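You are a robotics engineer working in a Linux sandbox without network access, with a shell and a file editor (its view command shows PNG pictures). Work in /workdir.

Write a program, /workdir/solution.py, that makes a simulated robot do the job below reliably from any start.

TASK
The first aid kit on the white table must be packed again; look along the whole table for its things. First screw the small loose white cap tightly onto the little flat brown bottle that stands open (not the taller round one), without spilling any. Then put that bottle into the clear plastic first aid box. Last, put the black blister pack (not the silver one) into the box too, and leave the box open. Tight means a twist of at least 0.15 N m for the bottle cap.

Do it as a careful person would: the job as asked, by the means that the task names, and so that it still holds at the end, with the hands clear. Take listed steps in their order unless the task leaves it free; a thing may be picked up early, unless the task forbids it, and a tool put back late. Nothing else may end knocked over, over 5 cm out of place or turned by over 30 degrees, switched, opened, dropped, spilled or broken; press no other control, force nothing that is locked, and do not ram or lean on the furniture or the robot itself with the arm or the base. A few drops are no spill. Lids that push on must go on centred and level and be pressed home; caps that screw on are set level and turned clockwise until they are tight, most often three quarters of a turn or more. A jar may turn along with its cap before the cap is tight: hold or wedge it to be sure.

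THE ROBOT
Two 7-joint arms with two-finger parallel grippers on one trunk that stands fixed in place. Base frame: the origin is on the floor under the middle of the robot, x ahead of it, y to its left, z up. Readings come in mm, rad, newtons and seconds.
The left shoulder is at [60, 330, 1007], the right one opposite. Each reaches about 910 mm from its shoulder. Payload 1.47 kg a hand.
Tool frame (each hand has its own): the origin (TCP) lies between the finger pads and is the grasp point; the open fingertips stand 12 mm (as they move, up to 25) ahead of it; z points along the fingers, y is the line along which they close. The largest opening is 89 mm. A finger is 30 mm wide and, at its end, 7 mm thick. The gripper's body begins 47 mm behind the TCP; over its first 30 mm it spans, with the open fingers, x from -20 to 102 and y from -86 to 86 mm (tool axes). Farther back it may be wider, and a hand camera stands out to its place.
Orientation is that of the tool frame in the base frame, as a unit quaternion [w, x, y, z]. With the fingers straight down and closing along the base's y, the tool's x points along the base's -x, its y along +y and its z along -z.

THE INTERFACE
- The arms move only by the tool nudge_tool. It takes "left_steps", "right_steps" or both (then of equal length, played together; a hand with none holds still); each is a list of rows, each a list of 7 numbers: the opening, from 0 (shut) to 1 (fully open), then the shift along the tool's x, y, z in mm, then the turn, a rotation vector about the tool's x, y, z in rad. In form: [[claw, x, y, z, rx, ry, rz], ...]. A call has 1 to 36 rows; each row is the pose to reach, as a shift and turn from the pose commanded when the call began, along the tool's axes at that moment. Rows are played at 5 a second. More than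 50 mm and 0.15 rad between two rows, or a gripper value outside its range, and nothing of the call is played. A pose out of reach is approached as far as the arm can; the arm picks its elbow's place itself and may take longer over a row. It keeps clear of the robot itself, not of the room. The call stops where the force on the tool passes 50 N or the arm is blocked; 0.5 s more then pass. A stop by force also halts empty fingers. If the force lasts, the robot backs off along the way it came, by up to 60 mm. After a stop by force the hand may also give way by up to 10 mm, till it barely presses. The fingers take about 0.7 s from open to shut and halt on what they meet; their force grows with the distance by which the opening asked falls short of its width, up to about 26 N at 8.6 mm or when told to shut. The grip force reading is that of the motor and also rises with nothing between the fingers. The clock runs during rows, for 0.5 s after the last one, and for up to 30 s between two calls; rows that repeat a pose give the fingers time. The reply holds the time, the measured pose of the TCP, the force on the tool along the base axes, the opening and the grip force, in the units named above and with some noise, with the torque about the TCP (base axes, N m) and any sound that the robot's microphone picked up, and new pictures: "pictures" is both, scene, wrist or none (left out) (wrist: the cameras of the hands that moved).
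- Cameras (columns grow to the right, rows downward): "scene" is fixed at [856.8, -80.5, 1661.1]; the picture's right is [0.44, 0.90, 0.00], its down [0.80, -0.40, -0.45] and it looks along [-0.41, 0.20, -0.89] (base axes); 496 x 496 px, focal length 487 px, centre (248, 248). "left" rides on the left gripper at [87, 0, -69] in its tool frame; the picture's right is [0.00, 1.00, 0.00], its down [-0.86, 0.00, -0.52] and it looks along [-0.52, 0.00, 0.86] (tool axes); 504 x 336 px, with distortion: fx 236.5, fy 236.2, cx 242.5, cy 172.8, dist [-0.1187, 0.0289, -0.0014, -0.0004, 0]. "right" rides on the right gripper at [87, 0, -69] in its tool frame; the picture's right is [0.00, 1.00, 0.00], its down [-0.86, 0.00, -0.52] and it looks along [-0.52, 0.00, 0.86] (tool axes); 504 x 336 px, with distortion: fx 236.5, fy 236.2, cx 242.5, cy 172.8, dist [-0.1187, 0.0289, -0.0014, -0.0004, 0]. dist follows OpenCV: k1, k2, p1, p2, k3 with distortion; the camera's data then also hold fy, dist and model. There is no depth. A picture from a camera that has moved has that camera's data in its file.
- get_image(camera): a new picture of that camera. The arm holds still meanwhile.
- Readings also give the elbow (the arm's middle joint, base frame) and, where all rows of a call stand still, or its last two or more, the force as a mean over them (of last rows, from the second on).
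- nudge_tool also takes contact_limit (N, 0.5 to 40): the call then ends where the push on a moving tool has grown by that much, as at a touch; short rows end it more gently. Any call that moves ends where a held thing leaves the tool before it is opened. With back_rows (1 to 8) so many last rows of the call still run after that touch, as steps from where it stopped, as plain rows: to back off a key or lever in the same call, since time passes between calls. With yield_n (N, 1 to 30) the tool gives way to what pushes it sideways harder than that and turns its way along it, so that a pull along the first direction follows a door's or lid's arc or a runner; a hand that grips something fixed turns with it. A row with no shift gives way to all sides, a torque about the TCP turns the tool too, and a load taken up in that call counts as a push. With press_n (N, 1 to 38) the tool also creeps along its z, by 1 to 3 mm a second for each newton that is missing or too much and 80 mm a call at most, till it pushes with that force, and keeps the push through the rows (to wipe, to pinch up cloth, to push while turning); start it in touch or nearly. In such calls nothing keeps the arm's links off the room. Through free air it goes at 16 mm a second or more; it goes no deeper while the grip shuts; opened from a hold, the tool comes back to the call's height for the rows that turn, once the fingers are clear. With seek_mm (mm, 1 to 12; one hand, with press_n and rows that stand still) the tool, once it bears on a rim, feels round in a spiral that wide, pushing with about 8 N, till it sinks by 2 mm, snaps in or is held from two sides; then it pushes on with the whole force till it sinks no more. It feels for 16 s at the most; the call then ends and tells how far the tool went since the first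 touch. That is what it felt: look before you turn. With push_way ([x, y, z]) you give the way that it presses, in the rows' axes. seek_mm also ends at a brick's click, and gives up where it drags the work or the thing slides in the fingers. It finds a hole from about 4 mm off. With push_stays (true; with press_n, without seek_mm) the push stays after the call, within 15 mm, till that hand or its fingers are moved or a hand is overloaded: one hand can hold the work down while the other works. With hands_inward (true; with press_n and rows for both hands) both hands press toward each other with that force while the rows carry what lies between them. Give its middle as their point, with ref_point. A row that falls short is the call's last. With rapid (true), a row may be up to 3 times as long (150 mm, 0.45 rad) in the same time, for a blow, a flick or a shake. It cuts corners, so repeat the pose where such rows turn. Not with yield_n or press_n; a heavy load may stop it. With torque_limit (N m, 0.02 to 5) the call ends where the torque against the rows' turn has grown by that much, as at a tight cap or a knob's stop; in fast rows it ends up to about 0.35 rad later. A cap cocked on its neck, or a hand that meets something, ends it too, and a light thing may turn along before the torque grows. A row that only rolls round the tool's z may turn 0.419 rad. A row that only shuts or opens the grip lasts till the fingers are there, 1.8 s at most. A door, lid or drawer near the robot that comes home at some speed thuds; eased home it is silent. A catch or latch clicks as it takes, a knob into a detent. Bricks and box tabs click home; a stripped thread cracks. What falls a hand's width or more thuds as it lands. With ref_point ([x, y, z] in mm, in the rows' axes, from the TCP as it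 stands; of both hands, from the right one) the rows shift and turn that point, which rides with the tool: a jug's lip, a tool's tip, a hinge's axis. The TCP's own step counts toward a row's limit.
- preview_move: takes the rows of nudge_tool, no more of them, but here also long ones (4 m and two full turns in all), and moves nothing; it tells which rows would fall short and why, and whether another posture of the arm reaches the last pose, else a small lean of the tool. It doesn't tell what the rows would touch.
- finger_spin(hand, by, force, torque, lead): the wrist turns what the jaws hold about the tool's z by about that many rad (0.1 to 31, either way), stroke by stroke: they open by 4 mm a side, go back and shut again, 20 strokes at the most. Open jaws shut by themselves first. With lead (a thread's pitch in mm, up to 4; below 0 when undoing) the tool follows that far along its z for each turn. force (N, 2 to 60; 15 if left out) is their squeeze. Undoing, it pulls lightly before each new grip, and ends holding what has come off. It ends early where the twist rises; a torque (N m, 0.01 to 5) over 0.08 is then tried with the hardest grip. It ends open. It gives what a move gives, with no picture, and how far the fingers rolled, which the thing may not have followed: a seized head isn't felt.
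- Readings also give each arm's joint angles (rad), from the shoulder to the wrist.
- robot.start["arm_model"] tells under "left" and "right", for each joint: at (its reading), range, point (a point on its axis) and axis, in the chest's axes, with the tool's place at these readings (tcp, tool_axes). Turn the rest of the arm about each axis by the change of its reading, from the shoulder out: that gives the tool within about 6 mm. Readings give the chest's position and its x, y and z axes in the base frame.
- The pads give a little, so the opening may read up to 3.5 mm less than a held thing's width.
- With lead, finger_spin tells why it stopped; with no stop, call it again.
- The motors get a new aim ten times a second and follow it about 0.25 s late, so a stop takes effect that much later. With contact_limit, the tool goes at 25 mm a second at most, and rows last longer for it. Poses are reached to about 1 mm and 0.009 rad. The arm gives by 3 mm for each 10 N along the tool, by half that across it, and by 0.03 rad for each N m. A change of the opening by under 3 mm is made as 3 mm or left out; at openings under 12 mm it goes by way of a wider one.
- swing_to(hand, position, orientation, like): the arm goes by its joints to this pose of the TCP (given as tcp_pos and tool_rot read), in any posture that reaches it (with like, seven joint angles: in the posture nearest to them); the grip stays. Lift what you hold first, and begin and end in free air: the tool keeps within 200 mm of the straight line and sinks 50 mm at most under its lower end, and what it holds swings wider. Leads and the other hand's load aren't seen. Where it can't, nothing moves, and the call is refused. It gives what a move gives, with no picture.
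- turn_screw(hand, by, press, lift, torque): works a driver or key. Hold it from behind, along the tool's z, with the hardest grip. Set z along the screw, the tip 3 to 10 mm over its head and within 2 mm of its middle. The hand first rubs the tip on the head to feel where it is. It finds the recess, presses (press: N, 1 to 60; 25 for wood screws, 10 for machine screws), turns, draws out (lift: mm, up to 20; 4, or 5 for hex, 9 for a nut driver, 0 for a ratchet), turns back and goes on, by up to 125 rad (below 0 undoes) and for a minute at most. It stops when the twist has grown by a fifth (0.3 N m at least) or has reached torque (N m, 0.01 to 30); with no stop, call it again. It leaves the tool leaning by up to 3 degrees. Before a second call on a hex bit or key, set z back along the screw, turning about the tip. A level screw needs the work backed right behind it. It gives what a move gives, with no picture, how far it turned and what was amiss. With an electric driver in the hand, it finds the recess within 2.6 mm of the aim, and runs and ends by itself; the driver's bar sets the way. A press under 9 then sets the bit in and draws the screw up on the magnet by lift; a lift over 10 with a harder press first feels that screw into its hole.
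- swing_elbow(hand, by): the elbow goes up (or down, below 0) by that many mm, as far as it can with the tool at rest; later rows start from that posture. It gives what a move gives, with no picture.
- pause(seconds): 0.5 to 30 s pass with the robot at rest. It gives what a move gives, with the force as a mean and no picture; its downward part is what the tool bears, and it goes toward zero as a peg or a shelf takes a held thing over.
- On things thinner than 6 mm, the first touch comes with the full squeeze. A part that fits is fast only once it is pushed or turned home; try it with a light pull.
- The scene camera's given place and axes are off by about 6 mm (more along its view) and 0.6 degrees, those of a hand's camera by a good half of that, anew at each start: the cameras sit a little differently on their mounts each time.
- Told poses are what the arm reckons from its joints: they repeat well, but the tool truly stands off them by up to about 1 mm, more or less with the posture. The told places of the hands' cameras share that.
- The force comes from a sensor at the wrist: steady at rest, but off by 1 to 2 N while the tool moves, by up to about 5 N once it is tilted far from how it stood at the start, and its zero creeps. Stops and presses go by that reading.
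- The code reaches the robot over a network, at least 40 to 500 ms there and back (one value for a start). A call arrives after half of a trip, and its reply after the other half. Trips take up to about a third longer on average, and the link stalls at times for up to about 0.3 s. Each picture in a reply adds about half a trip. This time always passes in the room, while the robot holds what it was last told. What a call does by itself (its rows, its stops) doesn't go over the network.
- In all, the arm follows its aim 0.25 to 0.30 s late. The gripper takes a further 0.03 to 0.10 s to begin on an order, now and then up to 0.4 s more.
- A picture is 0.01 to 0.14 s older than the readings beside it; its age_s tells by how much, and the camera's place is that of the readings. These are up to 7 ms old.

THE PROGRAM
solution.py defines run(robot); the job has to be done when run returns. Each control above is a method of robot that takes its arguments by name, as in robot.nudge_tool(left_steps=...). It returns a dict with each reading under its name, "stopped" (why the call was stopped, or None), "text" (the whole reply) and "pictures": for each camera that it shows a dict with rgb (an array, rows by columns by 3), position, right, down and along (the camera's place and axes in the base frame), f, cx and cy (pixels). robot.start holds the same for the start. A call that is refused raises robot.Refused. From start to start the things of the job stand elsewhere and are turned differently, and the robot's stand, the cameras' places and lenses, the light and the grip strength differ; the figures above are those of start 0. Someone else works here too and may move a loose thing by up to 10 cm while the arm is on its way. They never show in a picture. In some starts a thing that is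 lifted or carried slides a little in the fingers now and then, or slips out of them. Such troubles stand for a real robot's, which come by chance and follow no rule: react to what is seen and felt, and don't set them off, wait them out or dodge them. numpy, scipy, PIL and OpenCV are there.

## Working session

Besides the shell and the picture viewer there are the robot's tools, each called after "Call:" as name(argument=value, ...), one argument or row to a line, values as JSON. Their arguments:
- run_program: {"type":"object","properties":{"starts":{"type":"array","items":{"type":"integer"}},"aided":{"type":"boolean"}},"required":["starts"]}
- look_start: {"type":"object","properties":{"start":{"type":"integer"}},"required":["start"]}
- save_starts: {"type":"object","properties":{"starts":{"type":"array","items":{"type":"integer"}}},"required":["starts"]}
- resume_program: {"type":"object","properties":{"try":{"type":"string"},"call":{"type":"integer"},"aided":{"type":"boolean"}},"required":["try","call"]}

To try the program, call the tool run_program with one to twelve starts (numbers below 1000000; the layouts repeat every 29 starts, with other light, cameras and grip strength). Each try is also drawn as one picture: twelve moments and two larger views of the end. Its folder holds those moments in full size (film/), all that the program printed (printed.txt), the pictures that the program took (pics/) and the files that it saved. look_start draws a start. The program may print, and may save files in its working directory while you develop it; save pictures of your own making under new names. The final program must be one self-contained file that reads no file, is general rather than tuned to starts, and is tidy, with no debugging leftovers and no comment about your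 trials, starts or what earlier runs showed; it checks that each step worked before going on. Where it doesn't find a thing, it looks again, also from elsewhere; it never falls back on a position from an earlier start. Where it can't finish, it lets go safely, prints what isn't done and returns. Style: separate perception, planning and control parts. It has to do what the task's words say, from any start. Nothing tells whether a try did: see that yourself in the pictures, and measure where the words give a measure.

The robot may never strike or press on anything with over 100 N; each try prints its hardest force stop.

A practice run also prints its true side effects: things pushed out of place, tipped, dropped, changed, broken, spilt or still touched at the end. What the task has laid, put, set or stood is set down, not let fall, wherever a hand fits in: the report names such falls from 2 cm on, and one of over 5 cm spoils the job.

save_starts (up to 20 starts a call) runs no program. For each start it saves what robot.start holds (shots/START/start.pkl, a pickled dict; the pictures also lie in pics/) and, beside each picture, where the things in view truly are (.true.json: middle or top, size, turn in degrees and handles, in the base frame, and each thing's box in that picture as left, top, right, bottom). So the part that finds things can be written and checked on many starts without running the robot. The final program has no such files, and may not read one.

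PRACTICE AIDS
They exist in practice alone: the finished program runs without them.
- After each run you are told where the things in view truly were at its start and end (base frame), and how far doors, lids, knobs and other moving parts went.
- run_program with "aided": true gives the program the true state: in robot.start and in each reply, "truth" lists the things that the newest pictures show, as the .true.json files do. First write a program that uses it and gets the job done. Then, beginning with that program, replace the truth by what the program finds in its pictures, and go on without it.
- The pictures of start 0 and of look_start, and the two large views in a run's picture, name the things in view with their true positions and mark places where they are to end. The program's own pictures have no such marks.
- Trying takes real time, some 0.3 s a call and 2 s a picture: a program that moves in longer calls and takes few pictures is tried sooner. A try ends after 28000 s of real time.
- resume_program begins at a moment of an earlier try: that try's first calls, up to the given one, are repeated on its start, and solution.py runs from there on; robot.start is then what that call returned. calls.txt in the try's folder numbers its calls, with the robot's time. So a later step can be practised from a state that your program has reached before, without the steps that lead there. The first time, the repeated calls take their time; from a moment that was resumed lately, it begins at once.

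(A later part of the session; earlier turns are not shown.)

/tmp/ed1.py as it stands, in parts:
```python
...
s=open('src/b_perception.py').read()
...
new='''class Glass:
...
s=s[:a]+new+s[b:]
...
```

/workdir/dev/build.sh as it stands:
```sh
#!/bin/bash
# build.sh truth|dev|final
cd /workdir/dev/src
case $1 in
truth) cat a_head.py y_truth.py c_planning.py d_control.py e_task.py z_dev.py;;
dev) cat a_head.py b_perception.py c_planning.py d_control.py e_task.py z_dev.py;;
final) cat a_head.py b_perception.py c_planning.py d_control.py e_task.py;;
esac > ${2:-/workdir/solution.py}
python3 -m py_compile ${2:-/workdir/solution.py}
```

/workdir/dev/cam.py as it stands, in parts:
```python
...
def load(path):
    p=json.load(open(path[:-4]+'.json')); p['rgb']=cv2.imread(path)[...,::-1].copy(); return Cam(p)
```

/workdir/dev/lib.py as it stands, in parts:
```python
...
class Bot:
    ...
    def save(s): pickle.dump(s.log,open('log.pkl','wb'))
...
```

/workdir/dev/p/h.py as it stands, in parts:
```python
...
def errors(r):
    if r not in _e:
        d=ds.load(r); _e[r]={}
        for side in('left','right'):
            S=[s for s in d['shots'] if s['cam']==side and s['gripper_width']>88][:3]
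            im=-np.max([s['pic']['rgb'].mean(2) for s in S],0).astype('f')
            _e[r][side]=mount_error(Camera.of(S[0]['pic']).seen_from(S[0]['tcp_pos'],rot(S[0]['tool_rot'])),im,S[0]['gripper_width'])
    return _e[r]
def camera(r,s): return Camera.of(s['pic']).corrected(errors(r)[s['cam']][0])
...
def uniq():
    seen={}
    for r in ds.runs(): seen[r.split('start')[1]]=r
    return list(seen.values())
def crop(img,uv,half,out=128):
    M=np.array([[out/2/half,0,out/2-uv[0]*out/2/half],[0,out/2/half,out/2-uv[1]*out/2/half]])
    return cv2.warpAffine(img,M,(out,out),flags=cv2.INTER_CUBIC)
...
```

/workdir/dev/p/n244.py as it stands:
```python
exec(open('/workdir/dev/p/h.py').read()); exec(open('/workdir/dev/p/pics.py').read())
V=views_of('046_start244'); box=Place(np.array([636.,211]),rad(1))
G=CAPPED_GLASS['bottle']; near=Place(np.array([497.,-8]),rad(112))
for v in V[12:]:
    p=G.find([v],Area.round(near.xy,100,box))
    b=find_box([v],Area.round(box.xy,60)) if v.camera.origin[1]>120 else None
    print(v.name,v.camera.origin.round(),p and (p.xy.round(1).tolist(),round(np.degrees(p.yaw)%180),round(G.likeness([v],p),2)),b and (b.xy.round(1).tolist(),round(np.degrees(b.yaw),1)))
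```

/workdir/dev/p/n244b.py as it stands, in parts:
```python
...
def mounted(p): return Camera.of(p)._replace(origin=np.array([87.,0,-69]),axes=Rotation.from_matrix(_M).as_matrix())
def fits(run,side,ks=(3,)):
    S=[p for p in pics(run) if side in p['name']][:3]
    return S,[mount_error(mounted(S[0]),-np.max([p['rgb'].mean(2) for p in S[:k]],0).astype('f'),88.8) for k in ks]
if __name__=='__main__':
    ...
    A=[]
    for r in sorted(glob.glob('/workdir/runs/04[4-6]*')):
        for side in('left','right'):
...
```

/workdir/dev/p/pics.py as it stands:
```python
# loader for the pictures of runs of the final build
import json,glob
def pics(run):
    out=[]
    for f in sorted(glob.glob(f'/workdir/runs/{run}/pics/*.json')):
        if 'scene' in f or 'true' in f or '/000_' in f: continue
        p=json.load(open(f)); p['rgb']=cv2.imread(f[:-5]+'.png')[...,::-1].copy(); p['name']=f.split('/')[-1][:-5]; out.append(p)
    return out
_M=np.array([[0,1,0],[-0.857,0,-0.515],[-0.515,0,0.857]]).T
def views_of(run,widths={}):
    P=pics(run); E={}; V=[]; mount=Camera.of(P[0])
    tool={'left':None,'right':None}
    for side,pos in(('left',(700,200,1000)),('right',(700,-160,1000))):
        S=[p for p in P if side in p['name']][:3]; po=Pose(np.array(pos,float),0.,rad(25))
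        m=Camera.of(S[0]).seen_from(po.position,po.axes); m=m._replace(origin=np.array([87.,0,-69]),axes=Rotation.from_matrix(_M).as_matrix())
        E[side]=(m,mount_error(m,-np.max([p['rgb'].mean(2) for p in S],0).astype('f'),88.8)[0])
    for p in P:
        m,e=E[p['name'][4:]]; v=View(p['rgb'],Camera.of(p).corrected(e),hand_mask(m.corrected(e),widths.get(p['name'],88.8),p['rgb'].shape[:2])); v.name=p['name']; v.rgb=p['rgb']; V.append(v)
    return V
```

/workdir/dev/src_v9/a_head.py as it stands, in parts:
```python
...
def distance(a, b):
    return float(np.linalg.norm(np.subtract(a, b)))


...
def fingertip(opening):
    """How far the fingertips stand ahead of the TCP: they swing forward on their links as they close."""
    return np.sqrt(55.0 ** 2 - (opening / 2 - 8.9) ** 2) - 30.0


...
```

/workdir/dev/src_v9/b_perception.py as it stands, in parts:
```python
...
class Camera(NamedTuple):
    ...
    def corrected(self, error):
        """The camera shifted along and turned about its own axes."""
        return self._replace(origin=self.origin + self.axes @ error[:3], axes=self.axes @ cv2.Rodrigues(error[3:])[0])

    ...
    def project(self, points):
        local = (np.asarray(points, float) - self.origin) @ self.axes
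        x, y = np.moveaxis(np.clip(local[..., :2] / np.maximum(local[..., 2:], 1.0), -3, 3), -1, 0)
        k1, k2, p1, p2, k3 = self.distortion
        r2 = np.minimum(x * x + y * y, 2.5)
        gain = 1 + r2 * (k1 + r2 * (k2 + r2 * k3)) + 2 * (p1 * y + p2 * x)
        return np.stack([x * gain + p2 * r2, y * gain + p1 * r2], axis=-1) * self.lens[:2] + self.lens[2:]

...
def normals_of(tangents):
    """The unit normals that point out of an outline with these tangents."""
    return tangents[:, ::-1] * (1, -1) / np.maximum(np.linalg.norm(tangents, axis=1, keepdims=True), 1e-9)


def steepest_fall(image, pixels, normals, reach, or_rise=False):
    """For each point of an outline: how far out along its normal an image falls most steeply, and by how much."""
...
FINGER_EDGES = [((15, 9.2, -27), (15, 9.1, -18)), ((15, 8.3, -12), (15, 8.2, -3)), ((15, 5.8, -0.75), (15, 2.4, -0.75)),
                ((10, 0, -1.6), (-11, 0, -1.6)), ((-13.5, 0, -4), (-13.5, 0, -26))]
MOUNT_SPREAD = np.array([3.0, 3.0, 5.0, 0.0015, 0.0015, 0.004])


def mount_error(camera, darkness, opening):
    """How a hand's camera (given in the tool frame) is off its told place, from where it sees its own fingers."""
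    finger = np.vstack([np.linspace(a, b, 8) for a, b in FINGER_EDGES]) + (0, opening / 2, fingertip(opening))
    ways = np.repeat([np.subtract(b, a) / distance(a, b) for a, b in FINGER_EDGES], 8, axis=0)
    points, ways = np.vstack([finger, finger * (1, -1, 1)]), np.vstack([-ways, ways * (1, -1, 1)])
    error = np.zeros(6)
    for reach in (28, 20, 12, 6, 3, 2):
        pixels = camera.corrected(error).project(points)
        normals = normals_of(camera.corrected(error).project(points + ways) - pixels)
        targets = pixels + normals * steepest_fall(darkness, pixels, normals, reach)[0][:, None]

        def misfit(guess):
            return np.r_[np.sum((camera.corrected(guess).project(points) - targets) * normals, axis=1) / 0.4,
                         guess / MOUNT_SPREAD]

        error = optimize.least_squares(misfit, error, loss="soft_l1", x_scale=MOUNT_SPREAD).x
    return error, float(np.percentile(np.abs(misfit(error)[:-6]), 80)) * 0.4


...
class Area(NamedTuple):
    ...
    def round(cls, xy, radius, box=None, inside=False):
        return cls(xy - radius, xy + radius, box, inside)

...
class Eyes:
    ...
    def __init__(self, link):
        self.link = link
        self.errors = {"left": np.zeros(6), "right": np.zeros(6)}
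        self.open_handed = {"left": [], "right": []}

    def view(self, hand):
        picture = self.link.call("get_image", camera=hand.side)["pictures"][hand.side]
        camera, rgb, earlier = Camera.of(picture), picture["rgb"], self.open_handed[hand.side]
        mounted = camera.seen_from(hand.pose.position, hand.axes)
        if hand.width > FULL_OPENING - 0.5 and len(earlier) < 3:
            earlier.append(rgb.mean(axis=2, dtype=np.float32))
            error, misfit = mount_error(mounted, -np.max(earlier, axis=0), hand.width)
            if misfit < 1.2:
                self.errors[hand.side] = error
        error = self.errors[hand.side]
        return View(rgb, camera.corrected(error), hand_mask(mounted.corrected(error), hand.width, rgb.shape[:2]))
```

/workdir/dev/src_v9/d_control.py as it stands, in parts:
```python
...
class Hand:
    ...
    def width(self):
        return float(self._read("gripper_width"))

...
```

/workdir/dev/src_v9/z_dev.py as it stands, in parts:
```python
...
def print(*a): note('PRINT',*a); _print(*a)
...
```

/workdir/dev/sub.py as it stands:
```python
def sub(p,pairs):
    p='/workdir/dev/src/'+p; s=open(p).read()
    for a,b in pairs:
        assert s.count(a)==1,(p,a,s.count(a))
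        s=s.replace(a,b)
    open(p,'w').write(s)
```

View /workdir/dev/m244.png

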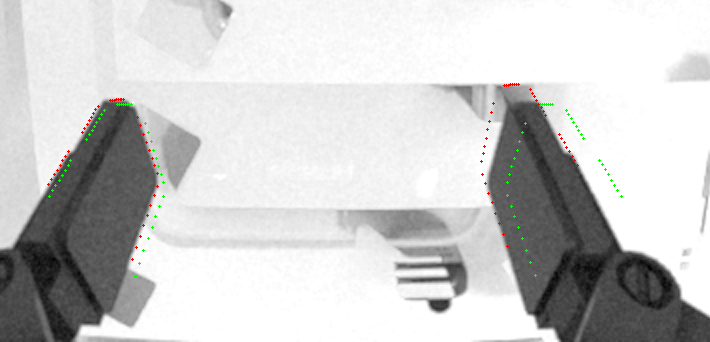

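```bash
cat > /workdir/dev/p/n244c.py <<'E'
__name__='x'; exec(open('/workdir/dev/p/n244b.py').read())
def fit(camera,coarse,fine,opening=88.8):
    finger = np.vstack([np.linspace(a, b, 8) for a, b in FINGER_EDGES]) + (0, opening / 2, fingertip(opening))
    ways = np.repeat([np.subtract(b, a) / distance(a, b) for a, b in FINGER_EDGES], 8, axis=0)
    points, ways = np.vstack([finger, finger * (1, -1, 1)]), np.vstack([-ways, ways * (1, -1, 1)])
    error = np.zeros(6)
    for reach in (28, 20, 12, 6, 3, 2):
        pixels = camera.corrected(error).project(points)
        normals = normals_of(camera.corrected(error).project(points + ways) - pixels)
        targets = pixels + normals * steepest_fall(coarse if reach>3 else fine, pixels, normals, reach)[0][:, None]
        def misfit(guess): return np.r_[np.sum((camera.corrected(guess).project(points) - targets) * normals, axis=1) / 0.4, guess / MOUNT_SPREAD]
        r = optimize.least_squares(misfit, error, loss="soft_l1", x_scale=MOUNT_SPREAD); error=r.x
    return np.r_[error[:3],np.degrees(error[3:]),r.cost,np.percentile(np.abs(misfit(error)[:-6]), 80)*0.4]
sets=[(r[-3:]+side[0],[p for p in pics(r.split('/')[-1]) if side in p['name']][:3]) for r in sorted(glob.glob('/workdir/runs/04[4-6]*')) for side in('left','right')]
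try:
    for r in uniq():
        for side in('left','right'):
            S=[s['pic'] for s in ds.load(r)['shots'] if s['cam']==side and s['gripper_width']>88][:3]
            if len(S)==3: sets.append((r+side[0],S))
except Exception as e: print('no ds',e)
R=[]
for n,S in sets:
    c=mounted(S[0]); row=[]
    for k in(1,2,3):
        g=np.max([p['rgb'].mean(2) for p in S[:k]],0).astype('f')
        row.append([fit(c,-g,-g),fit(c,-np.log(g+0.1*g.mean()),-g)])
    R.append(row)
R=np.array(R); print(R.shape); F=R.reshape(len(R),6,8); best=F[np.arange(len(F)),F[...,6].argmin(1)]
d=R-best[:,None,None]; bad=(np.abs(d[...,:3]).max(-1)>1.2)|(np.abs(d[...,3:6]).max(-1)>0.5)
print('bad per (k,variant)',bad.sum(0).tolist()); print('best cost',np.percentile(best[:,6],[5,50,95,100]).round(1),'bad costs',np.sort(R[...,6][bad]).round().tolist())
print('good costs',np.percentile(R[...,6][~bad],[50,95,99,100]).round(1))
for i in np.argsort(-np.abs(best[:,3:6]).max(1))[:4]: print(sets[i][0],best[i].round(2))
E
cd /workdir/dev; timeout 570 python3 p/n244c.py
```

```text
(182, 3, 2, 8)
bad per (k,variant) [[1, 1], [0, 0], [1, 0]]
best cost [ 5.  11.  26.  33.3] bad costs [82.0, 85.0, 85.0]
good costs [12.8 31.3 37.3 49.8]
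237l [-1.7   0.44 -5.47  0.06 -0.03 -0.8  18.16  0.29]
/workdir/runs/031_start18l [ 3.030e+00 -4.000e-01 -4.360e+00  2.000e-02  7.700e-01  6.000e-01
  2.601e+01  3.300e-01]
/workdir/runs/033_start51l [-0.69  3.87  3.12 -0.73  0.05  0.13 25.42  0.38]
/workdir/runs/031_start18r [ 6.200e-01  2.270e+00  7.010e+00 -6.600e-01 -2.000e-02 -2.200e-01
  2.585e+01  4.500e-01]
```

```bash
cd /workdir/dev; python3 - <<'E'
import sys; sys.path.insert(0,'/workdir/dev')
from sub import sub
sub('b_perception.py',[('''0.0015, 0.0015, 0.004])
''','''0.0015, 0.0015, 0.004])
POOR_FIT = 65.0             # a fit that costs more has caught on something other than the fingers
'''),('def mount_error(camera, darkness, opening):','def mount_error(camera, grey, opening):'),
('''    for reach in (28, 20, 12, 6, 3, 2):
''','''    for reach in (28, 20, 12, 6, 3, 2):
        darkness = -np.log(grey + grey.mean() / 10) if reach > 3 else -grey     # the wide search favours black edges
'''),('''        error = optimize.least_squares(misfit, error, loss="soft_l1", x_scale=MOUNT_SPREAD).x
    return error, float(np.percentile(np.abs(misfit(error)[:-6]), 80)) * 0.4
''','''        fit = optimize.least_squares(misfit, error, loss="soft_l1", x_scale=MOUNT_SPREAD)
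        error = fit.x
    return error, fit.cost
'''),('''        self.open_handed = {''','''        self.costs = {"left": POOR_FIT, "right": POOR_FIT}
        self.open_handed = {'''),
('''and len(earlier) < 3:''','''and (len(earlier) < 3 or self.costs[hand.side] > POOR_FIT / 2):'''),
('''            error, misfit = mount_error(mounted, -np.max(earlier, axis=0), hand.width)
            if misfit < 1.2:
                self.errors[hand.side] = error
''','''            error, cost = mount_error(mounted, np.max(earlier[-3:], axis=0), hand.width)
            if cost < self.costs[hand.side]:
                self.errors[hand.side], self.costs[hand.side] = error, cost
''')])
E
sed -i 's/mount_error(m,-np.max/mount_error(m,np.max/' p/pics.py; sed -i 's/im=-np.max/im=np.max/' p/h.py; sed -i 's/mounted(S\[0\]),-np.max/mounted(S[0]),np.max/' p/n244b.py
./build.sh final; cp -r src src_v10; awk 'length>120{print FILENAME": "FNR}' ../solution.py; sed -i 's/in V\[12:\]/in V[13:17]/' p/n244.py; python3 p/n244.py | sed 's/np.float..//g'
```

```text
106_left [ 618.  248. 1005.] ([500.4, -8.2], 110, (0.81)) ([637.6, 210.9], (0.6))
108_left [ 617.  168. 1005.] ([500.2, -4.2], 111, (0.82)) ([637.9, 210.8], (0.6))
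113_left [587.  25. 946.] ([501.8, -3.4], 111, (0.87)) None
115_left [588.  21. 921.] ([501.2, -3.9], 113, (0.9)) None
```

Call:
run_program(
  starts=[244],
  aided=false,
)

```text
start 244: the program ran to its end; ended at 319 s after 181 calls; force stops 0; side effects: none; picture: runs/047_start244/film.png
truly, at the start (base frame, mm): antiseptic bottle middle [518.0, 123.0, 773.0], turned 92.0 degrees; first aid box middle [636.0, 211.0, 770.0], turned 1.0 degrees; blister pack middle [455.0, 396.0, 732.0], turned 61.0 degrees; bottle cap middle [510.0, -110.0, 737.0], turned 0.0 degrees; gauze bandage middle [594.0, 217.0, 751.0]; surgical tape roll middle [589.0, 130.0, 757.0], turned 90.0 degrees; cotton wool roll middle [637.0, 288.0, 753.0]
truly, at the end (base frame, mm): antiseptic bottle middle [677.0, 136.0, 779.0], turned -179.0 degrees; first aid box middle [636.0, 211.0, 770.0], turned 1.0 degrees; blister pack middle [662.0, 208.0, 738.0], turned 91.0 degrees; contents list middle [485.0, -345.0, 731.0], its own corners [[438.0, -422.0, 730.0], [543.0, -415.0, 730.0], [532.0, -268.0, 730.0], [428.0, -275.0, 731.0]], 100% lying open; blister pack middle [595.0, -310.0, 732.0], turned 14.0 degrees; gauze bandage middle [595.0, 217.0, 751.0]; rubber stamp middle [450.0, -525.0, 769.0], turned 80.0 degrees; cotton wool roll middle [637.0, 287.0, 753.0]; tweezer arm middle [607.0, -391.0, 735.0], turned to -0.0 degrees (shut 0.0, open 2.0); inspection card middle [555.0, -485.0, 730.0], its own corners [[502.0, -528.0, 730.0], [612.0, -522.0, 730.0], [608.0, -442.0, 730.0], [498.0, -448.0, 730.0]], 100% lying open; surgical tape roll middle [590.0, 130.0, 757.0], turned 90.0 degrees; bottle cap middle [677.0, 136.0, 819.0], turned 81.0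 degrees; hand gel pump bottle middle [460.0, -615.0, 818.0], turned 100.0 degrees; first aid lid middle [636.0, 210.0, 736.0], turned -179.0 degrees; medicine bottle middle [555.0, -590.0, 798.0], turned 80.0 degrees; wipe sachet middle [744.0, 307.0, 732.0]
truly, parts that move: tweezer arm turns from 0 (shut) to 2 (open) degrees: -0 at the start, -0 to -0 on the way, -0 at the end; Monday lid turns from 0 (shut) to 125 (open) degrees: -0 at the start, -0 to -0 on the way, -0 at the end; Tuesday lid turns from 0 (shut) to 125 (open) degrees: -0 at the start, -0 to -0 on the way, -0 at the end; Wednesday lid turns from 0 (shut) to 125 (open) degrees: -0 at the start, -0 to -0 on the way, -0 at the end; Thursday lid turns from 0 (shut) to 125 (open) degrees: -0 at the start, -0 to -0 on the way, -0 at the end; Friday lid turns from 0 (shut) to 125 (open) degrees: -0 at the start, -0 to -0 on the way, -0 at the end; Saturday lid turns from 0 (shut) to 125 (open) degrees: -0 at the start, -0 to -0 on the way, -0 at the end; Sunday lid turns from 0 (shut) to 125 (open) degrees: -0 at the start, -0 to -0 on the way, -0 at the end
The cap is tight: 0.24 N m after 351 degrees.
The kit is packed.
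```

Call:
run_program(
  starts=[256,257,258,259,260,261,262,263,264,265],
  aided=false,
)

```text
start 256: the program ran to its end; ended at 371 s after 159 calls; force stops 0; side effects: none; picture: runs/048_start256/film.png
truly, at the start (base frame, mm): antiseptic bottle middle [613.0, 98.0, 773.0], turned 24.0 degrees; first aid box middle [736.0, 261.0, 770.0], turned 1.0 degrees; blister pack middle [562.0, 302.0, 732.0], turned -92.0 degrees; bottle cap middle [610.0, -60.0, 737.0], turned 0.0 degrees; surgical tape roll middle [689.0, 180.0, 757.0], turned 90.0 degrees; gauze bandage middle [694.0, 267.0, 751.0]
truly, at the end (base frame, mm): antiseptic bottle middle [776.0, 187.0, 779.0], turned 1.0 degrees; first aid box middle [736.0, 261.0, 770.0], turned 1.0 degrees; blister pack middle [760.0, 261.0, 738.0], turned -90.0 degrees; rubber stamp middle [550.0, -475.0, 769.0], turned 80.0 degrees; contents list middle [585.0, -295.0, 731.0], its own corners [[538.0, -372.0, 730.0], [643.0, -365.0, 730.0], [632.0, -218.0, 730.0], [528.0, -225.0, 731.0]], 100% lying open; hand gel pump bottle middle [560.0, -565.0, 818.0], turned 100.0 degrees; gauze bandage middle [694.0, 267.0, 751.0]; surgical tape roll middle [689.0, 180.0, 757.0], turned 90.0 degrees; blister pack middle [695.0, -260.0, 732.0], turned 14.0 degrees; cotton wool roll middle [737.0, 338.0, 753.0]; bottle cap middle [776.0, 187.0, 819.0], turned 79.0 degrees; first aid lid middle [736.0, 260.0, 736.0], turned -179.0 degrees; Monday lid middle [772.0, -272.0, 754.0], turned to -0.0 degrees (shut 0.0, open 125.0)
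truly, parts that move: tweezer arm turns from 0 (shut) to 2 (open) degrees: -0 at the start, -0 to -0 on the way, -0 at the end; Monday lid turns from 0 (shut) to 125 (open) degrees: -0 at the start, -0 to -0 on the way, -0 at the end; Tuesday lid turns from 0 (shut) to 125 (open) degrees: -0 at the start, -0 to -0 on the way, -0 at the end; Wednesday lid turns from 0 (shut) to 125 (open) degrees: -0 at the start, -0 to -0 on the way, -0 at the end; Thursday lid turns from 0 (shut) to 125 (open) degrees: -0 at the start, -0 to -0 on the way, -0 at the end; Friday lid turns from 0 (shut) to 125 (open) degrees: -0 at the start, -0 to -0 on the way, -0 at the end; Saturday lid turns from 0 (shut) to 125 (open) degrees: -0 at the start, -0 to -0 on the way, -0 at the end; Sunday lid turns from 0 (shut) to 125 (open) degrees: -0 at the start, -0 to -0 on the way, -0 at the end
The cap is tight: 0.25 N m after 351 degrees.
The kit is packed.

start 257: the program ran to its end; ended at 322 s after 169 calls; force stops 0; side effects: none; picture: runs/048_start257/film.png
truly, at the start (base frame, mm): antiseptic bottle middle [559.0, 200.0, 773.0], turned -1.0 degrees; first aid box middle [736.0, 211.0, 770.0], turned 1.0 degrees; blister pack middle [620.0, 396.0, 732.0], turned 124.0 degrees; bottle cap middle [610.0, -110.0, 737.0], turned 0.0 degrees; surgical tape roll middle [689.0, 130.0, 757.0], turned 90.0 degrees
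truly, at the end (base frame, mm): antiseptic bottle middle [775.0, 138.0, 779.0], turned 1.0 degrees; first aid box middle [736.0, 211.0, 770.0], turned 1.0 degrees; blister pack middle [754.0, 213.0, 738.0], turned 90.0 degrees; contents list middle [585.0, -345.0, 731.0], its own corners [[538.0, -422.0, 730.0], [643.0, -415.0, 730.0], [632.0, -268.0, 730.0], [528.0, -275.0, 731.0]], 100% lying open; rubber stamp middle [550.0, -525.0, 769.0], turned 80.0 degrees; hand gel pump bottle middle [560.0, -615.0, 818.0], turned 100.0 degrees; blister pack middle [695.0, -310.0, 732.0], turned 14.0 degrees; gauze bandage middle [694.0, 217.0, 751.0]; cotton wool roll middle [737.0, 288.0, 753.0]; surgical tape roll middle [689.0, 130.0, 757.0], turned 90.0 degrees; Monday lid middle [772.0, -322.0, 754.0], turned to -0.0 degrees (shut 0.0, open 125.0); first aid lid middle [735.0, 210.0, 736.0], turned -179.0 degrees; bottle cap middle [775.0, 138.0, 819.0], turned 64.0 degrees
truly, parts that move: tweezer arm turns from 0 (shut) to 2 (open) degrees: -0 at the start, -0 to -0 on the way, -0 at the end; Monday lid turns from 0 (shut) to 125 (open) degrees: -0 at the start, -0 to -0 on the way, -0 at the end; Tuesday lid turns from 0 (shut) to 125 (open) degrees: -0 at the start, -0 to -0 on the way, -0 at the end; Wednesday lid turns from 0 (shut) to 125 (open) degrees: -0 at the start, -0 to -0 on the way, -0 at the end; Thursday lid turns from 0 (shut) to 125 (open) degrees: -0 at the start, -0 to -0 on the way, -0 at the end; Friday lid turns from 0 (shut) to 125 (open) degrees: -0 at the start, -0 to -0 on the way, -0 at the end; Saturday lid turns from 0 (shut) to 125 (open) degrees: -0 at the start, -0 to -0 on the way, -0 at the end; hand gel pump bottle pump slides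 from 0 (shut) to 13 (open) mm: -0 at the start, -0 to -0 on the way, -0 at the end
The cap is tight: 0.25 N m after 353 degrees.
The kit is packed.

start 258: the program ran to its end; ended at 328 s after 159 calls; force stops 0; side effects: none; picture: runs/048_start258/film.png
truly, at the start (base frame, mm): antiseptic bottle middle [516.0, 197.0, 773.0], turned -176.0 degrees; first aid box middle [686.0, 211.0, 770.0], turned 1.0 degrees; blister pack middle [497.0, 378.0, 732.0], turned 52.0 degrees; bottle cap middle [560.0, -110.0, 737.0], turned 0.0 degrees; cotton wool roll middle [687.0, 288.0, 753.0]; gauze bandage middle [644.0, 217.0, 751.0]; surgical tape roll middle [639.0, 130.0, 757.0], turned 90.0 degrees
truly, at the end (base frame, mm): antiseptic bottle middle [727.0, 138.0, 779.0], turned -179.0 degrees; first aid box middle [686.0, 211.0, 770.0], turned 1.0 degrees; blister pack middle [711.0, 210.0, 738.0], turned 89.0 degrees; contents list middle [535.0, -345.0, 731.0], its own corners [[488.0, -422.0, 730.0], [593.0, -415.0, 730.0], [582.0, -268.0, 730.0], [478.0, -275.0, 731.0]], 100% lying open; rubber stamp middle [500.0, -525.0, 769.0], turned 80.0 degrees; blister pack middle [645.0, -310.0, 732.0], turned 14.0 degrees; gauze bandage middle [644.0, 217.0, 751.0]; cotton wool roll middle [687.0, 288.0, 753.0]; hand gel pump bottle middle [510.0, -615.0, 818.0], turned 100.0 degrees; inspection card middle [605.0, -485.0, 730.0], its own corners [[552.0, -528.0, 730.0], [662.0, -522.0, 730.0], [658.0, -442.0, 730.0], [548.0, -448.0, 730.0]], 100% lying open; surgical tape roll middle [639.0, 130.0, 757.0], turned 90.0 degrees; first aid lid middle [686.0, 210.0, 736.0], turned -179.0 degrees; bottle cap middle [727.0, 138.0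, 819.0], turned 65.0 degrees
truly, parts that move: tweezer arm turns from 0 (shut) to 2 (open) degrees: -0 at the start, -0 to -0 on the way, -0 at the end; Monday lid turns from 0 (shut) to 125 (open) degrees: -0 at the start, -0 to -0 on the way, -0 at the end; Tuesday lid turns from 0 (shut) to 125 (open) degrees: -0 at the start, -0 to -0 on the way, -0 at the end; Wednesday lid turns from 0 (shut) to 125 (open) degrees: -0 at the start, -0 to -0 on the way, -0 at the end; Thursday lid turns from 0 (shut) to 125 (open) degrees: -0 at the start, -0 to -0 on the way, -0 at the end; Friday lid turns from 0 (shut) to 125 (open) degrees: -0 at the start, -0 to -0 on the way, -0 at the end; Saturday lid turns from 0 (shut) to 125 (open) degrees: -0 at the start, -0 to -0 on the way, -0 at the end; Sunday lid turns from 0 (shut) to 125 (open) degrees: -0 at the start, -0 to -0 on the way, -0 at the end
The cap is tight: 0.25 N m after 352 degrees.
The kit is packed.

start 259: the program ran to its end; ended at 309 s after 164 calls; force stops 0; side effects: none; picture: runs/048_start259/film.png
truly, at the start (base frame, mm): antiseptic bottle middle [556.0, 139.0, 773.0], turned -21.0 degrees; first aid box middle [736.0, 211.0, 770.0], turned 1.0 degrees; blister pack middle [582.0, 300.0, 732.0], turned 178.0 degrees; bottle cap middle [610.0, -110.0, 737.0], turned 0.0 degrees; contents list middle [585.0, -345.0, 731.0], its own corners [[538.0, -422.0, 730.0], [643.0, -415.0, 730.0], [632.0, -268.0, 730.0], [528.0, -275.0, 731.0]], 100% lying open; gauze bandage middle [694.0, 217.0, 751.0]; cotton wool roll middle [737.0, 288.0, 753.0]; blister pack middle [695.0, -310.0, 732.0], turned 14.0 degrees; surgical tape roll middle [689.0, 130.0, 757.0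], turned 90.0 degrees; first aid lid middle [736.0, 210.0, 736.0], turned -179.0 degrees
truly, at the end (base frame, mm): antiseptic bottle middle [775.0, 138.0, 779.0], turned 1.0 degrees; first aid box middle [736.0, 211.0, 770.0], turned 1.0 degrees; blister pack middle [759.0, 212.0, 738.0], turned -180.0 degrees; contents list middle [585.0, -345.0, 731.0], its own corners [[538.0, -422.0, 730.0], [643.0, -415.0, 730.0], [632.0, -268.0, 730.0], [528.0, -275.0, 731.0]], 100% lying open; rubber stamp middle [550.0, -525.0, 769.0], turned 80.0 degrees; hand gel pump bottle middle [560.0, -615.0, 818.0], turned 100.0 degrees; blister pack middle [695.0, -310.0, 732.0], turned 14.0 degrees; gauze bandage middle [694.0, 217.0, 751.0]; cotton wool roll middle [737.0, 288.0, 753.0]; surgical tape roll middle [689.0, 130.0, 757.0], turned 90.0 degrees; first aid lid middle [736.0, 211.0, 736.0], turned -179.0 degrees; bottle cap middle [775.0, 138.0, 819.0], turned 63.0 degrees
truly, parts that move: tweezer arm turns from 0 (shut) to 2 (open) degrees: -0 at the start, -0 to -0 on the way, -0 at the end; Tuesday lid turns from 0 (shut) to 125 (open) degrees: -0 at the start, -0 to -0 on the way, -0 at the end; Wednesday lid turns from 0 (shut) to 125 (open) degrees: -0 at the start, -0 to -0 on the way, -0 at the end; Thursday lid turns from 0 (shut) to 125 (open) degrees: -0 at the start, -0 to -0 on the way, -0 at the end; Friday lid turns from 0 (shut) to 125 (open) degrees: -0 at the start, -0 to -0 on the way, -0 at the end; Saturday lid turns from 0 (shut) to 125 (open) degrees: -0 at the start, -0 to -0 on the way, -0 at the end; Sunday lid turns from 0 (shut) to 125 (open) degrees: -0 at the start, -0 to -0 on the way, -0 at the end; Monday lid turns from 0 (shut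) to 125 (open) degrees: -0 at the start, -0 to -0 on the way, -0 at the end
The cap is tight: 0.24 N m after 354 degrees.
The kit is packed.

start 260: the program ran to its end; ended at 398 s after 176 calls; force stops 0; side effects: none; picture: runs/048_start260/film.png
truly, at the start (base frame, mm): antiseptic bottle middle [582.0, -232.0, 773.0], turned -155.0 degrees; first aid box middle [686.0, 211.0, 770.0], turned 1.0 degrees; blister pack middle [603.0, 391.0, 732.0], turned -141.0 degrees; surgical tape roll middle [639.0, 130.0, 757.0], turned 90.0 degrees; gauze bandage middle [644.0, 217.0, 751.0]; bottle cap middle [560.0, -110.0, 737.0], turned 0.0 degrees; first aid lid middle [686.0, 210.0, 736.0], turned -179.0 degrees; cotton wool roll middle [687.0, 288.0, 753.0]; crepe bandage middle [730.0, 48.0, 750.0]
truly, at the end (base frame, mm): antiseptic bottle middle [726.0, 138.0, 779.0], turned -179.0 degrees; first aid box middle [686.0, 211.0, 770.0], turned 1.0 degrees; blister pack middle [705.0, 211.0, 738.0], turned -180.0 degrees; contents list middle [535.0, -345.0, 731.0], its own corners [[488.0, -422.0, 730.0], [593.0, -415.0, 730.0], [582.0, -268.0, 730.0], [478.0, -275.0, 731.0]], 100% lying open; rubber stamp middle [500.0, -525.0, 769.0], turned 80.0 degrees; blister pack middle [645.0, -310.0, 732.0], turned 14.0 degrees; gauze bandage middle [644.0, 217.0, 751.0]; tweezer arm middle [657.0, -391.0, 735.0], turned to -0.0 degrees (shut 0.0, open 2.0); cotton wool roll middle [687.0, 288.0, 753.0]; hand gel pump bottle middle [510.0, -615.0, 818.0], turned 100.0 degrees; inspection card middle [605.0, -485.0, 730.0], its own corners [[552.0, -528.0, 730.0], [662.0, -522.0, 730.0], [658.0, -442.0, 730.0], [548.0, -448.0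, 730.0]], 100% lying open; tweezers middle [650.0, -390.0, 732.0], turned 84.0 degrees; surgical tape roll middle [639.0, 130.0, 757.0], turned 90.0 degrees; Monday lid middle [722.0, -322.0, 754.0], turned to -0.0 degrees (shut 0.0, open 125.0); medicine bottle middle [605.0, -590.0, 798.0], turned 80.0 degrees; first aid lid middle [686.0, 210.0, 736.0], turned -179.0 degrees
truly, parts that move: tweezer arm turns from 0 (shut) to 2 (open) degrees: -0 at the start, -0 to -0 on the way, -0 at the end; Monday lid turns from 0 (shut) to 125 (open) degrees: -0 at the start, -0 to -0 on the way, -0 at the end; Tuesday lid turns from 0 (shut) to 125 (open) degrees: -0 at the start, -0 to -0 on the way, -0 at the end; Wednesday lid turns from 0 (shut) to 125 (open) degrees: -0 at the start, -0 to -0 on the way, -0 at the end; Thursday lid turns from 0 (shut) to 125 (open) degrees: -0 at the start, -0 to -0 on the way, -0 at the end; Friday lid turns from 0 (shut) to 125 (open) degrees: -0 at the start, -0 to -0 on the way, -0 at the end; Saturday lid turns from 0 (shut) to 125 (open) degrees: -0 at the start, -0 to -0 on the way, -0 at the end; Sunday lid turns from 0 (shut) to 125 (open) degrees: -0 at the start, -0 to -0 on the way, -0 at the end
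The cap is tight: 0.25 N m after 353 degrees.
The kit is packed.

start 261: the program ran to its end; ended at 406 s after 175 calls; force stops 0; side effects: none; picture: runs/048_start261/film.png
truly, at the start (base frame, mm): antiseptic bottle middle [640.0, -48.0, 773.0], turned -103.0 degrees; first aid box middle [736.0, 211.0, 770.0], turned 1.0 degrees; blister pack middle [592.0, 322.0, 732.0], turned -7.0 degrees; bottle cap middle [610.0, -110.0, 737.0], turned 0.0 degrees; contents list middle [585.0, -345.0, 731.0], its own corners [[538.0, -422.0, 730.0], [643.0, -415.0, 730.0], [632.0, -268.0, 730.0], [528.0, -275.0, 731.0]], 100% lying open; surgical tape roll middle [689.0, 130.0, 757.0], turned 90.0 degrees; gauze bandage middle [694.0, 217.0, 751.0]; blister pack middle [695.0, -310.0, 732.0], turned 14.0 degrees
truly, at the end (base frame, mm): antiseptic bottle middle [776.0, 138.0, 779.0], turned 1.0 degrees; first aid box middle [736.0, 211.0, 770.0], turned 1.0 degrees; blister pack middle [760.0, 213.0, 738.0], turned 0.0 degrees; contents list middle [585.0, -345.0, 731.0], its own corners [[538.0, -422.0, 730.0], [643.0, -415.0, 730.0], [632.0, -268.0, 730.0], [528.0, -275.0, 731.0]], 100% lying open; rubber stamp middle [550.0, -525.0, 769.0], turned 80.0 degrees; hand gel pump bottle middle [560.0, -615.0, 818.0], turned 100.0 degrees; gauze bandage middle [694.0, 217.0, 751.0]; blister pack middle [695.0, -310.0, 732.0], turned 14.0 degrees; cotton wool roll middle [737.0, 288.0, 753.0]; surgical tape roll middle [689.0, 130.0, 757.0], turned 90.0 degrees; first aid lid middle [736.0, 210.0, 736.0], turned -179.0 degrees; bottle cap middle [776.0, 138.0, 819.0], turned 62.0 degrees
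truly, parts that move: tweezer arm turns from 0 (shut) to 2 (open) degrees: -0 at the start, -0 to -0 on the way, -0 at the end; Monday lid turns from 0 (shut) to 125 (open) degrees: -0 at the start, -0 to -0 on the way, -0 at the end; Tuesday lid turns from 0 (shut) to 125 (open) degrees: -0 at the start, -0 to -0 on the way, -0 at the end; Wednesday lid turns from 0 (shut) to 125 (open) degrees: -0 at the start, -0 to -0 on the way, -0 at the end; Thursday lid turns from 0 (shut) to 125 (open) degrees: -0 at the start, -0 to -0 on the way, -0 at the end; Friday lid turns from 0 (shut) to 125 (open) degrees: -0 at the start, -0 to -0 on the way, -0 at the end; Saturday lid turns from 0 (shut) to 125 (open) degrees: -0 at the start, -0 to -0 on the way, -0 at the end; hand gel pump bottle pump slides from 0 (shut) to 13 (open) mm: -0 at the start, -0 to -0 on the way, -0 at the end
The cap is tight: 0.26 N m after 354 degrees.
The kit is packed.

start 262: the program ran to its end; ended at 300 s after 161 calls; force stops 0; side effects: none; picture: runs/048_start262/film.png
truly, at the start (base frame, mm): antiseptic bottle middle [540.0, -3.0, 773.0], turned 58.0 degrees; first aid box middle [686.0, 261.0, 770.0], turned 1.0 degrees; blister pack middle [533.0, 423.0, 732.0], turned -47.0 degrees; bottle cap middle [560.0, -60.0, 737.0], turned 0.0 degrees; contents list middle [535.0, -295.0, 731.0], its own corners [[488.0, -372.0, 730.0], [593.0, -365.0, 730.0], [582.0, -218.0, 730.0], [478.0, -225.0, 731.0]], 100% lying open; blister pack middle [645.0, -260.0, 732.0], turned 14.0 degrees; Monday lid middle [722.0, -272.0, 754.0], turned to -0.0 degrees (shut 0.0, open 125.0); surgical tape roll middle [639.0, 180.0, 757.0], turned 90.0 degrees; Tuesday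 lid middle [748.0, -271.0, 754.0], turned to -0.0 degrees (shut 0.0, open 125.0); crepe bandage middle [730.0, 98.0, 750.0]; tweezer arm middle [657.0, -341.0, 735.0], turned to -0.0 degrees (shut 0.0, open 2.0); tweezers middle [650.0, -340.0, 732.0], turned 84.0 degrees; Wednesday lid middle [774.0, -270.0, 754.0], turned to -0.0 degrees (shut 0.0, open 125.0); gauze bandage middle [644.0, 267.0, 751.0]; Thursday lid middle [800.0, -269.0, 754.0], turned to -0.0 degrees (shut 0.0, open 125.0)
truly, at the end (base frame, mm): antiseptic bottle middle [726.0, 188.0, 779.0], turned -179.0 degrees; first aid box middle [686.0, 261.0, 770.0], turned 1.0 degrees; blister pack middle [709.0, 264.0, 738.0], turned -87.0 degrees; contents list middle [535.0, -295.0, 731.0], its own corners [[488.0, -372.0, 730.0], [593.0, -365.0, 730.0], [582.0, -218.0, 730.0], [478.0, -225.0, 731.0]], 100% lying open; rubber stamp middle [500.0, -475.0, 769.0], turned 80.0 degrees; hand gel pump bottle middle [510.0, -565.0, 818.0], turned 100.0 degrees; gauze bandage middle [644.0, 267.0, 751.0]; inspection card middle [605.0, -435.0, 730.0], its own corners [[552.0, -478.0, 730.0], [662.0, -472.0, 730.0], [658.0, -392.0, 730.0], [548.0, -398.0, 730.0]], 100% lying open; blister pack middle [645.0, -260.0, 732.0], turned 14.0 degrees; surgical tape roll middle [639.0, 180.0, 757.0], turned 90.0 degrees; tweezer arm middle [657.0, -341.0, 735.0], turned to -0.0 degrees (shut 0.0, open 2.0); tweezers middle [650.0, -340.0, 732.0], turned 84.0 degrees; cotton wool roll middle [687.0, 338.0, 753.0]; bottle cap middle [726.0, 188.0, 819.0], turned 63.0 degrees; first aid lid middle [686.0, 260.0, 736.0], turned -179.0 degrees; Monday lid middle [722.0, -272.0, 754.0], turned to -0.0 degrees (shut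 0.0, open 125.0)
truly, parts that move: Monday lid turns from 0 (shut) to 125 (open) degrees: -0 at the start, -0 to -0 on the way, -0 at the end; Tuesday lid turns from 0 (shut) to 125 (open) degrees: -0 at the start, -0 to -0 on the way, -0 at the end; tweezer arm turns from 0 (shut) to 2 (open) degrees: -0 at the start, -0 to -0 on the way, -0 at the end; Wednesday lid turns from 0 (shut) to 125 (open) degrees: -0 at the start, -0 to -0 on the way, -0 at the end; Thursday lid turns from 0 (shut) to 125 (open) degrees: -0 at the start, -0 to -0 on the way, -0 at the end; Friday lid turns from 0 (shut) to 125 (open) degrees: -0 at the start, -0 to -0 on the way, -0 at the end; Saturday lid turns from 0 (shut) to 125 (open) degrees: -0 at the start, -0 to -0 on the way, -0 at the end; Sunday lid turns from 0 (shut) to 125 (open) degrees: -0 at the start, -0 to -0 on the way, -0 at the end
The cap is tight: 0.25 N m after 352 degrees.
The kit is packed.

start 263: the program ran to its end; ended at 310 s after 159 calls; force stops 0; side effects: none; picture: runs/048_start263/film.png
truly, at the start (base frame, mm): antiseptic bottle middle [536.0, 169.0, 773.0], turned -73.0 degrees; first aid box middle [736.0, 211.0, 770.0], turned 1.0 degrees; blister pack middle [716.0, 421.0, 732.0], turned 146.0 degrees; bottle cap middle [610.0, -110.0, 737.0], turned 0.0 degrees
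truly, at the end (base frame, mm): antiseptic bottle middle [775.0, 137.0, 779.0], turned 1.0 degrees; first aid box middle [736.0, 211.0, 770.0], turned 1.0 degrees; blister pack middle [754.0, 211.0, 738.0], turned -179.0 degrees; contents list middle [585.0, -345.0, 731.0], its own corners [[538.0, -422.0, 730.0], [643.0, -415.0, 730.0], [632.0, -268.0, 730.0], [528.0, -275.0, 731.0]], 100% lying open; rubber stamp middle [550.0, -525.0, 769.0], turned 80.0 degrees; hand gel pump bottle middle [560.0, -615.0, 818.0], turned 100.0 degrees; blister pack middle [695.0, -310.0, 732.0], turned 14.0 degrees; gauze bandage middle [694.0, 217.0, 751.0]; tweezer arm middle [707.0, -391.0, 735.0], turned to -0.0 degrees (shut 0.0, open 2.0); cotton wool roll middle [737.0, 288.0, 753.0]; tweezers middle [700.0, -390.0, 732.0], turned 84.0 degrees; surgical tape roll middle [689.0, 130.0, 757.0], turned 90.0 degrees; Monday lid middle [772.0, -322.0, 754.0], turned to -0.0 degrees (shut 0.0, open 125.0); first aid lid middle [736.0, 210.0, 736.0], turned -179.0 degrees; bottle cap middle [775.0, 137.0, 819.0], turned 78.0 degrees
truly, parts that move: tweezer arm turns from 0 (shut) to 2 (open) degrees: -0 at the start, -0 to -0 on the way, -0 at the end; Monday lid turns from 0 (shut) to 125 (open) degrees: -0 at the start, -0 to -0 on the way, -0 at the end; Tuesday lid turns from 0 (shut) to 125 (open) degrees: -0 at the start, -0 to -0 on the way, -0 at the end; Wednesday lid turns from 0 (shut) to 125 (open) degrees: -0 at the start, -0 to -0 on the way, -0 at the end; Thursday lid turns from 0 (shut) to 125 (open) degrees: -0 at the start, -0 to -0 on the way, -0 at the end; Friday lid turns from 0 (shut) to 125 (open) degrees: -0 at the start, -0 to -0 on the way, -0 at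 the end; Saturday lid turns from 0 (shut) to 125 (open) degrees: -0 at the start, -0 to -0 on the way, -0 at the end
The cap is tight: 0.27 N m after 354 degrees.
The kit is packed.

start 264: the program ran to its end; ended at 309 s after 161 calls; force stops 0; side effects: none; picture: runs/048_start264/film.png
truly, at the start (base frame, mm): antiseptic bottle middle [552.0, -126.0, 773.0], turned -121.0 degrees; first aid box middle [736.0, 211.0, 770.0], turned 1.0 degrees; blister pack middle [590.0, 397.0, 732.0], turned 82.0 degrees; bottle cap middle [610.0, -110.0, 737.0], turned 0.0 degrees; gauze bandage middle [694.0, 217.0, 751.0]; surgical tape roll middle [689.0, 130.0, 757.0], turned 90.0 degrees
truly, at the end (base frame, mm): antiseptic bottle middle [776.0, 138.0, 779.0], turned 1.0 degrees; first aid box middle [736.0, 211.0, 770.0], turned 1.0 degrees; blister pack middle [760.0, 214.0, 738.0], turned 91.0 degrees; contents list middle [585.0, -345.0, 731.0], its own corners [[538.0, -422.0, 730.0], [643.0, -415.0, 730.0], [632.0, -268.0, 730.0], [528.0, -275.0, 731.0]], 100% lying open; rubber stamp middle [550.0, -525.0, 769.0], turned 80.0 degrees; hand gel pump bottle middle [560.0, -615.0, 818.0], turned 100.0 degrees; blister pack middle [695.0, -310.0, 732.0], turned 14.0 degrees; gauze bandage middle [694.0, 217.0, 751.0]; cotton wool roll middle [737.0, 288.0, 753.0]; surgical tape roll middle [689.0, 130.0, 757.0], turned 90.0 degrees; first aid lid middle [736.0, 210.0, 736.0], turned -179.0 degrees; bottle cap middle [776.0, 138.0, 819.0], turned 63.0 degrees
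truly, parts that move: tweezer arm turns from 0 (shut) to 2 (open) degrees: -0 at the start, -0 to -0 on the way, -0 at the end; Monday lid turns from 0 (shut) to 125 (open) degrees: -0 at the start, -0 to -0 on the way, -0 at the end; Tuesday lid turns from 0 (shut) to 125 (open) degrees: -0 at the start, -0 to -0 on the way, -0 at the end; Wednesday lid turns from 0 (shut) to 125 (open) degrees: -0 at the start, -0 to -0 on the way, -0 at the end; Thursday lid turns from 0 (shut) to 125 (open) degrees: -0 at the start, -0 to -0 on the way, -0 at the end; Friday lid turns from 0 (shut) to 125 (open) degrees: -0 at the start, -0 to -0 on the way, -0 at the end; Saturday lid turns from 0 (shut) to 125 (open) degrees: -0 at the start, -0 to -0 on the way, -0 at the end; Sunday lid turns from 0 (shut) to 125 (open) degrees: -0 at the start, -0 to -0 on the way, -0 at the end
The cap is tight: 0.27 N m after 355 degrees.
The kit is packed.

start 265: the program ran to its end; ended at 308 s after 171 calls; force stops 0; side effects: none; picture: runs/048_start265/film.png
truly, at the start (base frame, mm): antiseptic bottle middle [746.0, -43.0, 773.0], turned -75.0 degrees; first aid box middle [636.0, 211.0, 770.0], turned 1.0 degrees; blister pack middle [456.0, 392.0, 732.0], turned 88.0 degrees; bottle cap middle [510.0, -110.0, 737.0], turned 0.0 degrees; contents list middle [485.0, -345.0, 731.0], its own corners [[438.0, -422.0, 730.0], [543.0, -415.0, 730.0], [532.0, -268.0, 730.0], [428.0, -275.0, 731.0]], 100% lying open; blister pack middle [595.0, -310.0, 732.0], turned 14.0 degrees; surgical tape roll middle [589.0, 130.0, 757.0], turned 90.0 degrees; crepe bandage middle [680.0, 48.0, 750.0]; Monday lid middle [672.0, -322.0, 754.0], turned to -0.0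 degrees (shut 0.0, open 125.0); Tuesday lid middle [698.0, -321.0, 754.0], turned to -0.0 degrees (shut 0.0, open 125.0); tweezer arm middle [607.0, -391.0, 735.0], turned to -0.0 degrees (shut 0.0, open 2.0); tweezers middle [600.0, -390.0, 732.0], turned 84.0 degrees; Wednesday lid middle [724.0, -320.0, 754.0], turned to -0.0 degrees (shut 0.0, open 125.0)
truly, at the end (base frame, mm): antiseptic bottle middle [677.0, 138.0, 779.0], turned 1.0 degrees; first aid box middle [636.0, 211.0, 770.0], turned 1.0 degrees; blister pack middle [659.0, 212.0, 738.0], turned 90.0 degrees; contents list middle [485.0, -345.0, 731.0], its own corners [[438.0, -422.0, 730.0], [543.0, -415.0, 730.0], [532.0, -268.0, 730.0], [428.0, -275.0, 731.0]], 100% lying open; hand gel pump bottle pump middle [462.0, -625.0, 928.0], slid to -0.0 (shut 0.0, open 13.0); blister pack middle [595.0, -310.0, 732.0], turned 14.0 degrees; gauze bandage middle [594.0, 217.0, 751.0]; rubber stamp middle [450.0, -525.0, 769.0], turned 80.0 degrees; lid middle [555.0, -590.0, 859.0], turned 80.0 degrees; cotton wool roll middle [637.0, 288.0, 753.0]; tweezer arm middle [607.0, -391.0, 735.0], turned to -0.0 degrees (shut 0.0, open 2.0); tweezers middle [600.0, -390.0, 732.0], turned 84.0 degrees; inspection card middle [555.0, -485.0, 730.0], its own corners [[502.0, -528.0, 730.0], [612.0, -522.0, 730.0], [608.0, -442.0, 730.0], [498.0, -448.0, 730.0]], 100% lying open; Monday lid middle [672.0, -322.0, 754.0], turned to -0.0 degrees (shut 0.0, open 125.0); surgical tape roll middle [589.0, 130.0, 757.0], turned 90.0 degrees; bottle cap middle [677.0, 138.0, 819.0], turned 78.0 degrees
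truly, parts that move: Monday lid turns from 0 (shut) to 125 (open) degrees: -0 at the start, -0 to -0 on the way, -0 at the end; Tuesday lid turns from 0 (shut) to 125 (open) degrees: -0 at the start, -0 to -0 on the way, -0 at the end; tweezer arm turns from 0 (shut) to 2 (open) degrees: -0 at the start, -0 to -0 on the way, -0 at the end; Wednesday lid turns from 0 (shut) to 125 (open) degrees: -0 at the start, -0 to -0 on the way, -0 at the end; hand gel pump bottle pump slides from 0 (shut) to 13 (open) mm: -0 at the start, -0 to -0 on the way, -0 at the end; Thursday lid turns from 0 (shut) to 125 (open) degrees: -0 at the start, -0 to -0 on the way, -0 at the end; Friday lid turns from 0 (shut) to 125 (open) degrees: -0 at the start, -0 to -0 on the way, -0 at the end; Saturday lid turns from 0 (shut) to 125 (open) degrees: -0 at the start, -0 to -0 on the way, -0 at the end
The cap is tight: 0.25 N m after 353 degrees.
The kit is packed.
```

```bash
cd /workdir; python3 - <<'E'
from PIL import Image, ImageDraw, ImageOps
import glob
im=Image.new('RGB',(1100,320))
for k,r in enumerate(sorted(glob.glob('runs/048_*'))):
    t=ImageOps.autocontrast(Image.open(sorted(glob.glob(r+'/pics/*left.png'))[-1]).convert('RGB').crop((40,0,370,240)).resize((220,160)))
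    ImageDraw.Draw(t).text((3,146),r[-3:],fill='red'); im.paste(t,((k%5)*220,(k//5)*160))
im.save('dev/m048.png')
E
dev/build.sh final /tmp/chk.py; cmp /tmp/chk.py solution.py && echo final build; grep -cE "truth|open\(|imwrite|pickle" solution.py
```

```text
final build
0
```

View /workdir/dev/m048.png

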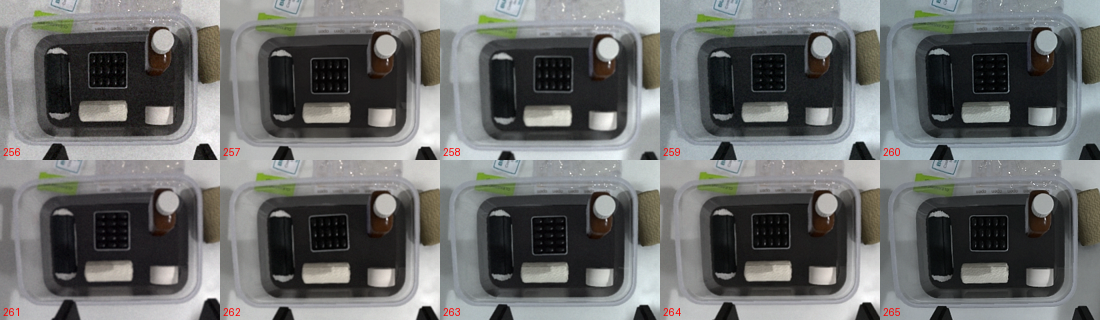

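```bash
cd /workdir/runs; for n in 033 034 035 036 037 038; do echo -n "$n:$(ls -d ${n}_* | wc -l) "; done; echo; ls 037_* | tr '\n' ' '; echo; for d in 034_* 037_*; do echo "$d $(wc -l < $d/printed.txt) | $(tail -1 $d/printed.txt | cut -c1-70)"; done | head -8; grep -l "Not done" 03[4-8]_*/printed.txt 04[4-8]_*/printed.txt
```

```text
033:6 034:2 035:8 036:10 037:2 038:12 
037_start200: calls.txt film.png log.txt printed.txt shots.pkl solution.py  037_start205: calls.txt film.png log.txt printed.txt shots.pkl solution.py 
034_start38 2 | The kit is packed.
034_start67 3 | The kit is packed.
037_start200 2 | The kit is packed.
037_start205 7 | Not done: put the black blister pack into the box.
036_start205/printed.txt
037_start205/printed.txt
038_start217/printed.txt
046_start244/printed.txt
```

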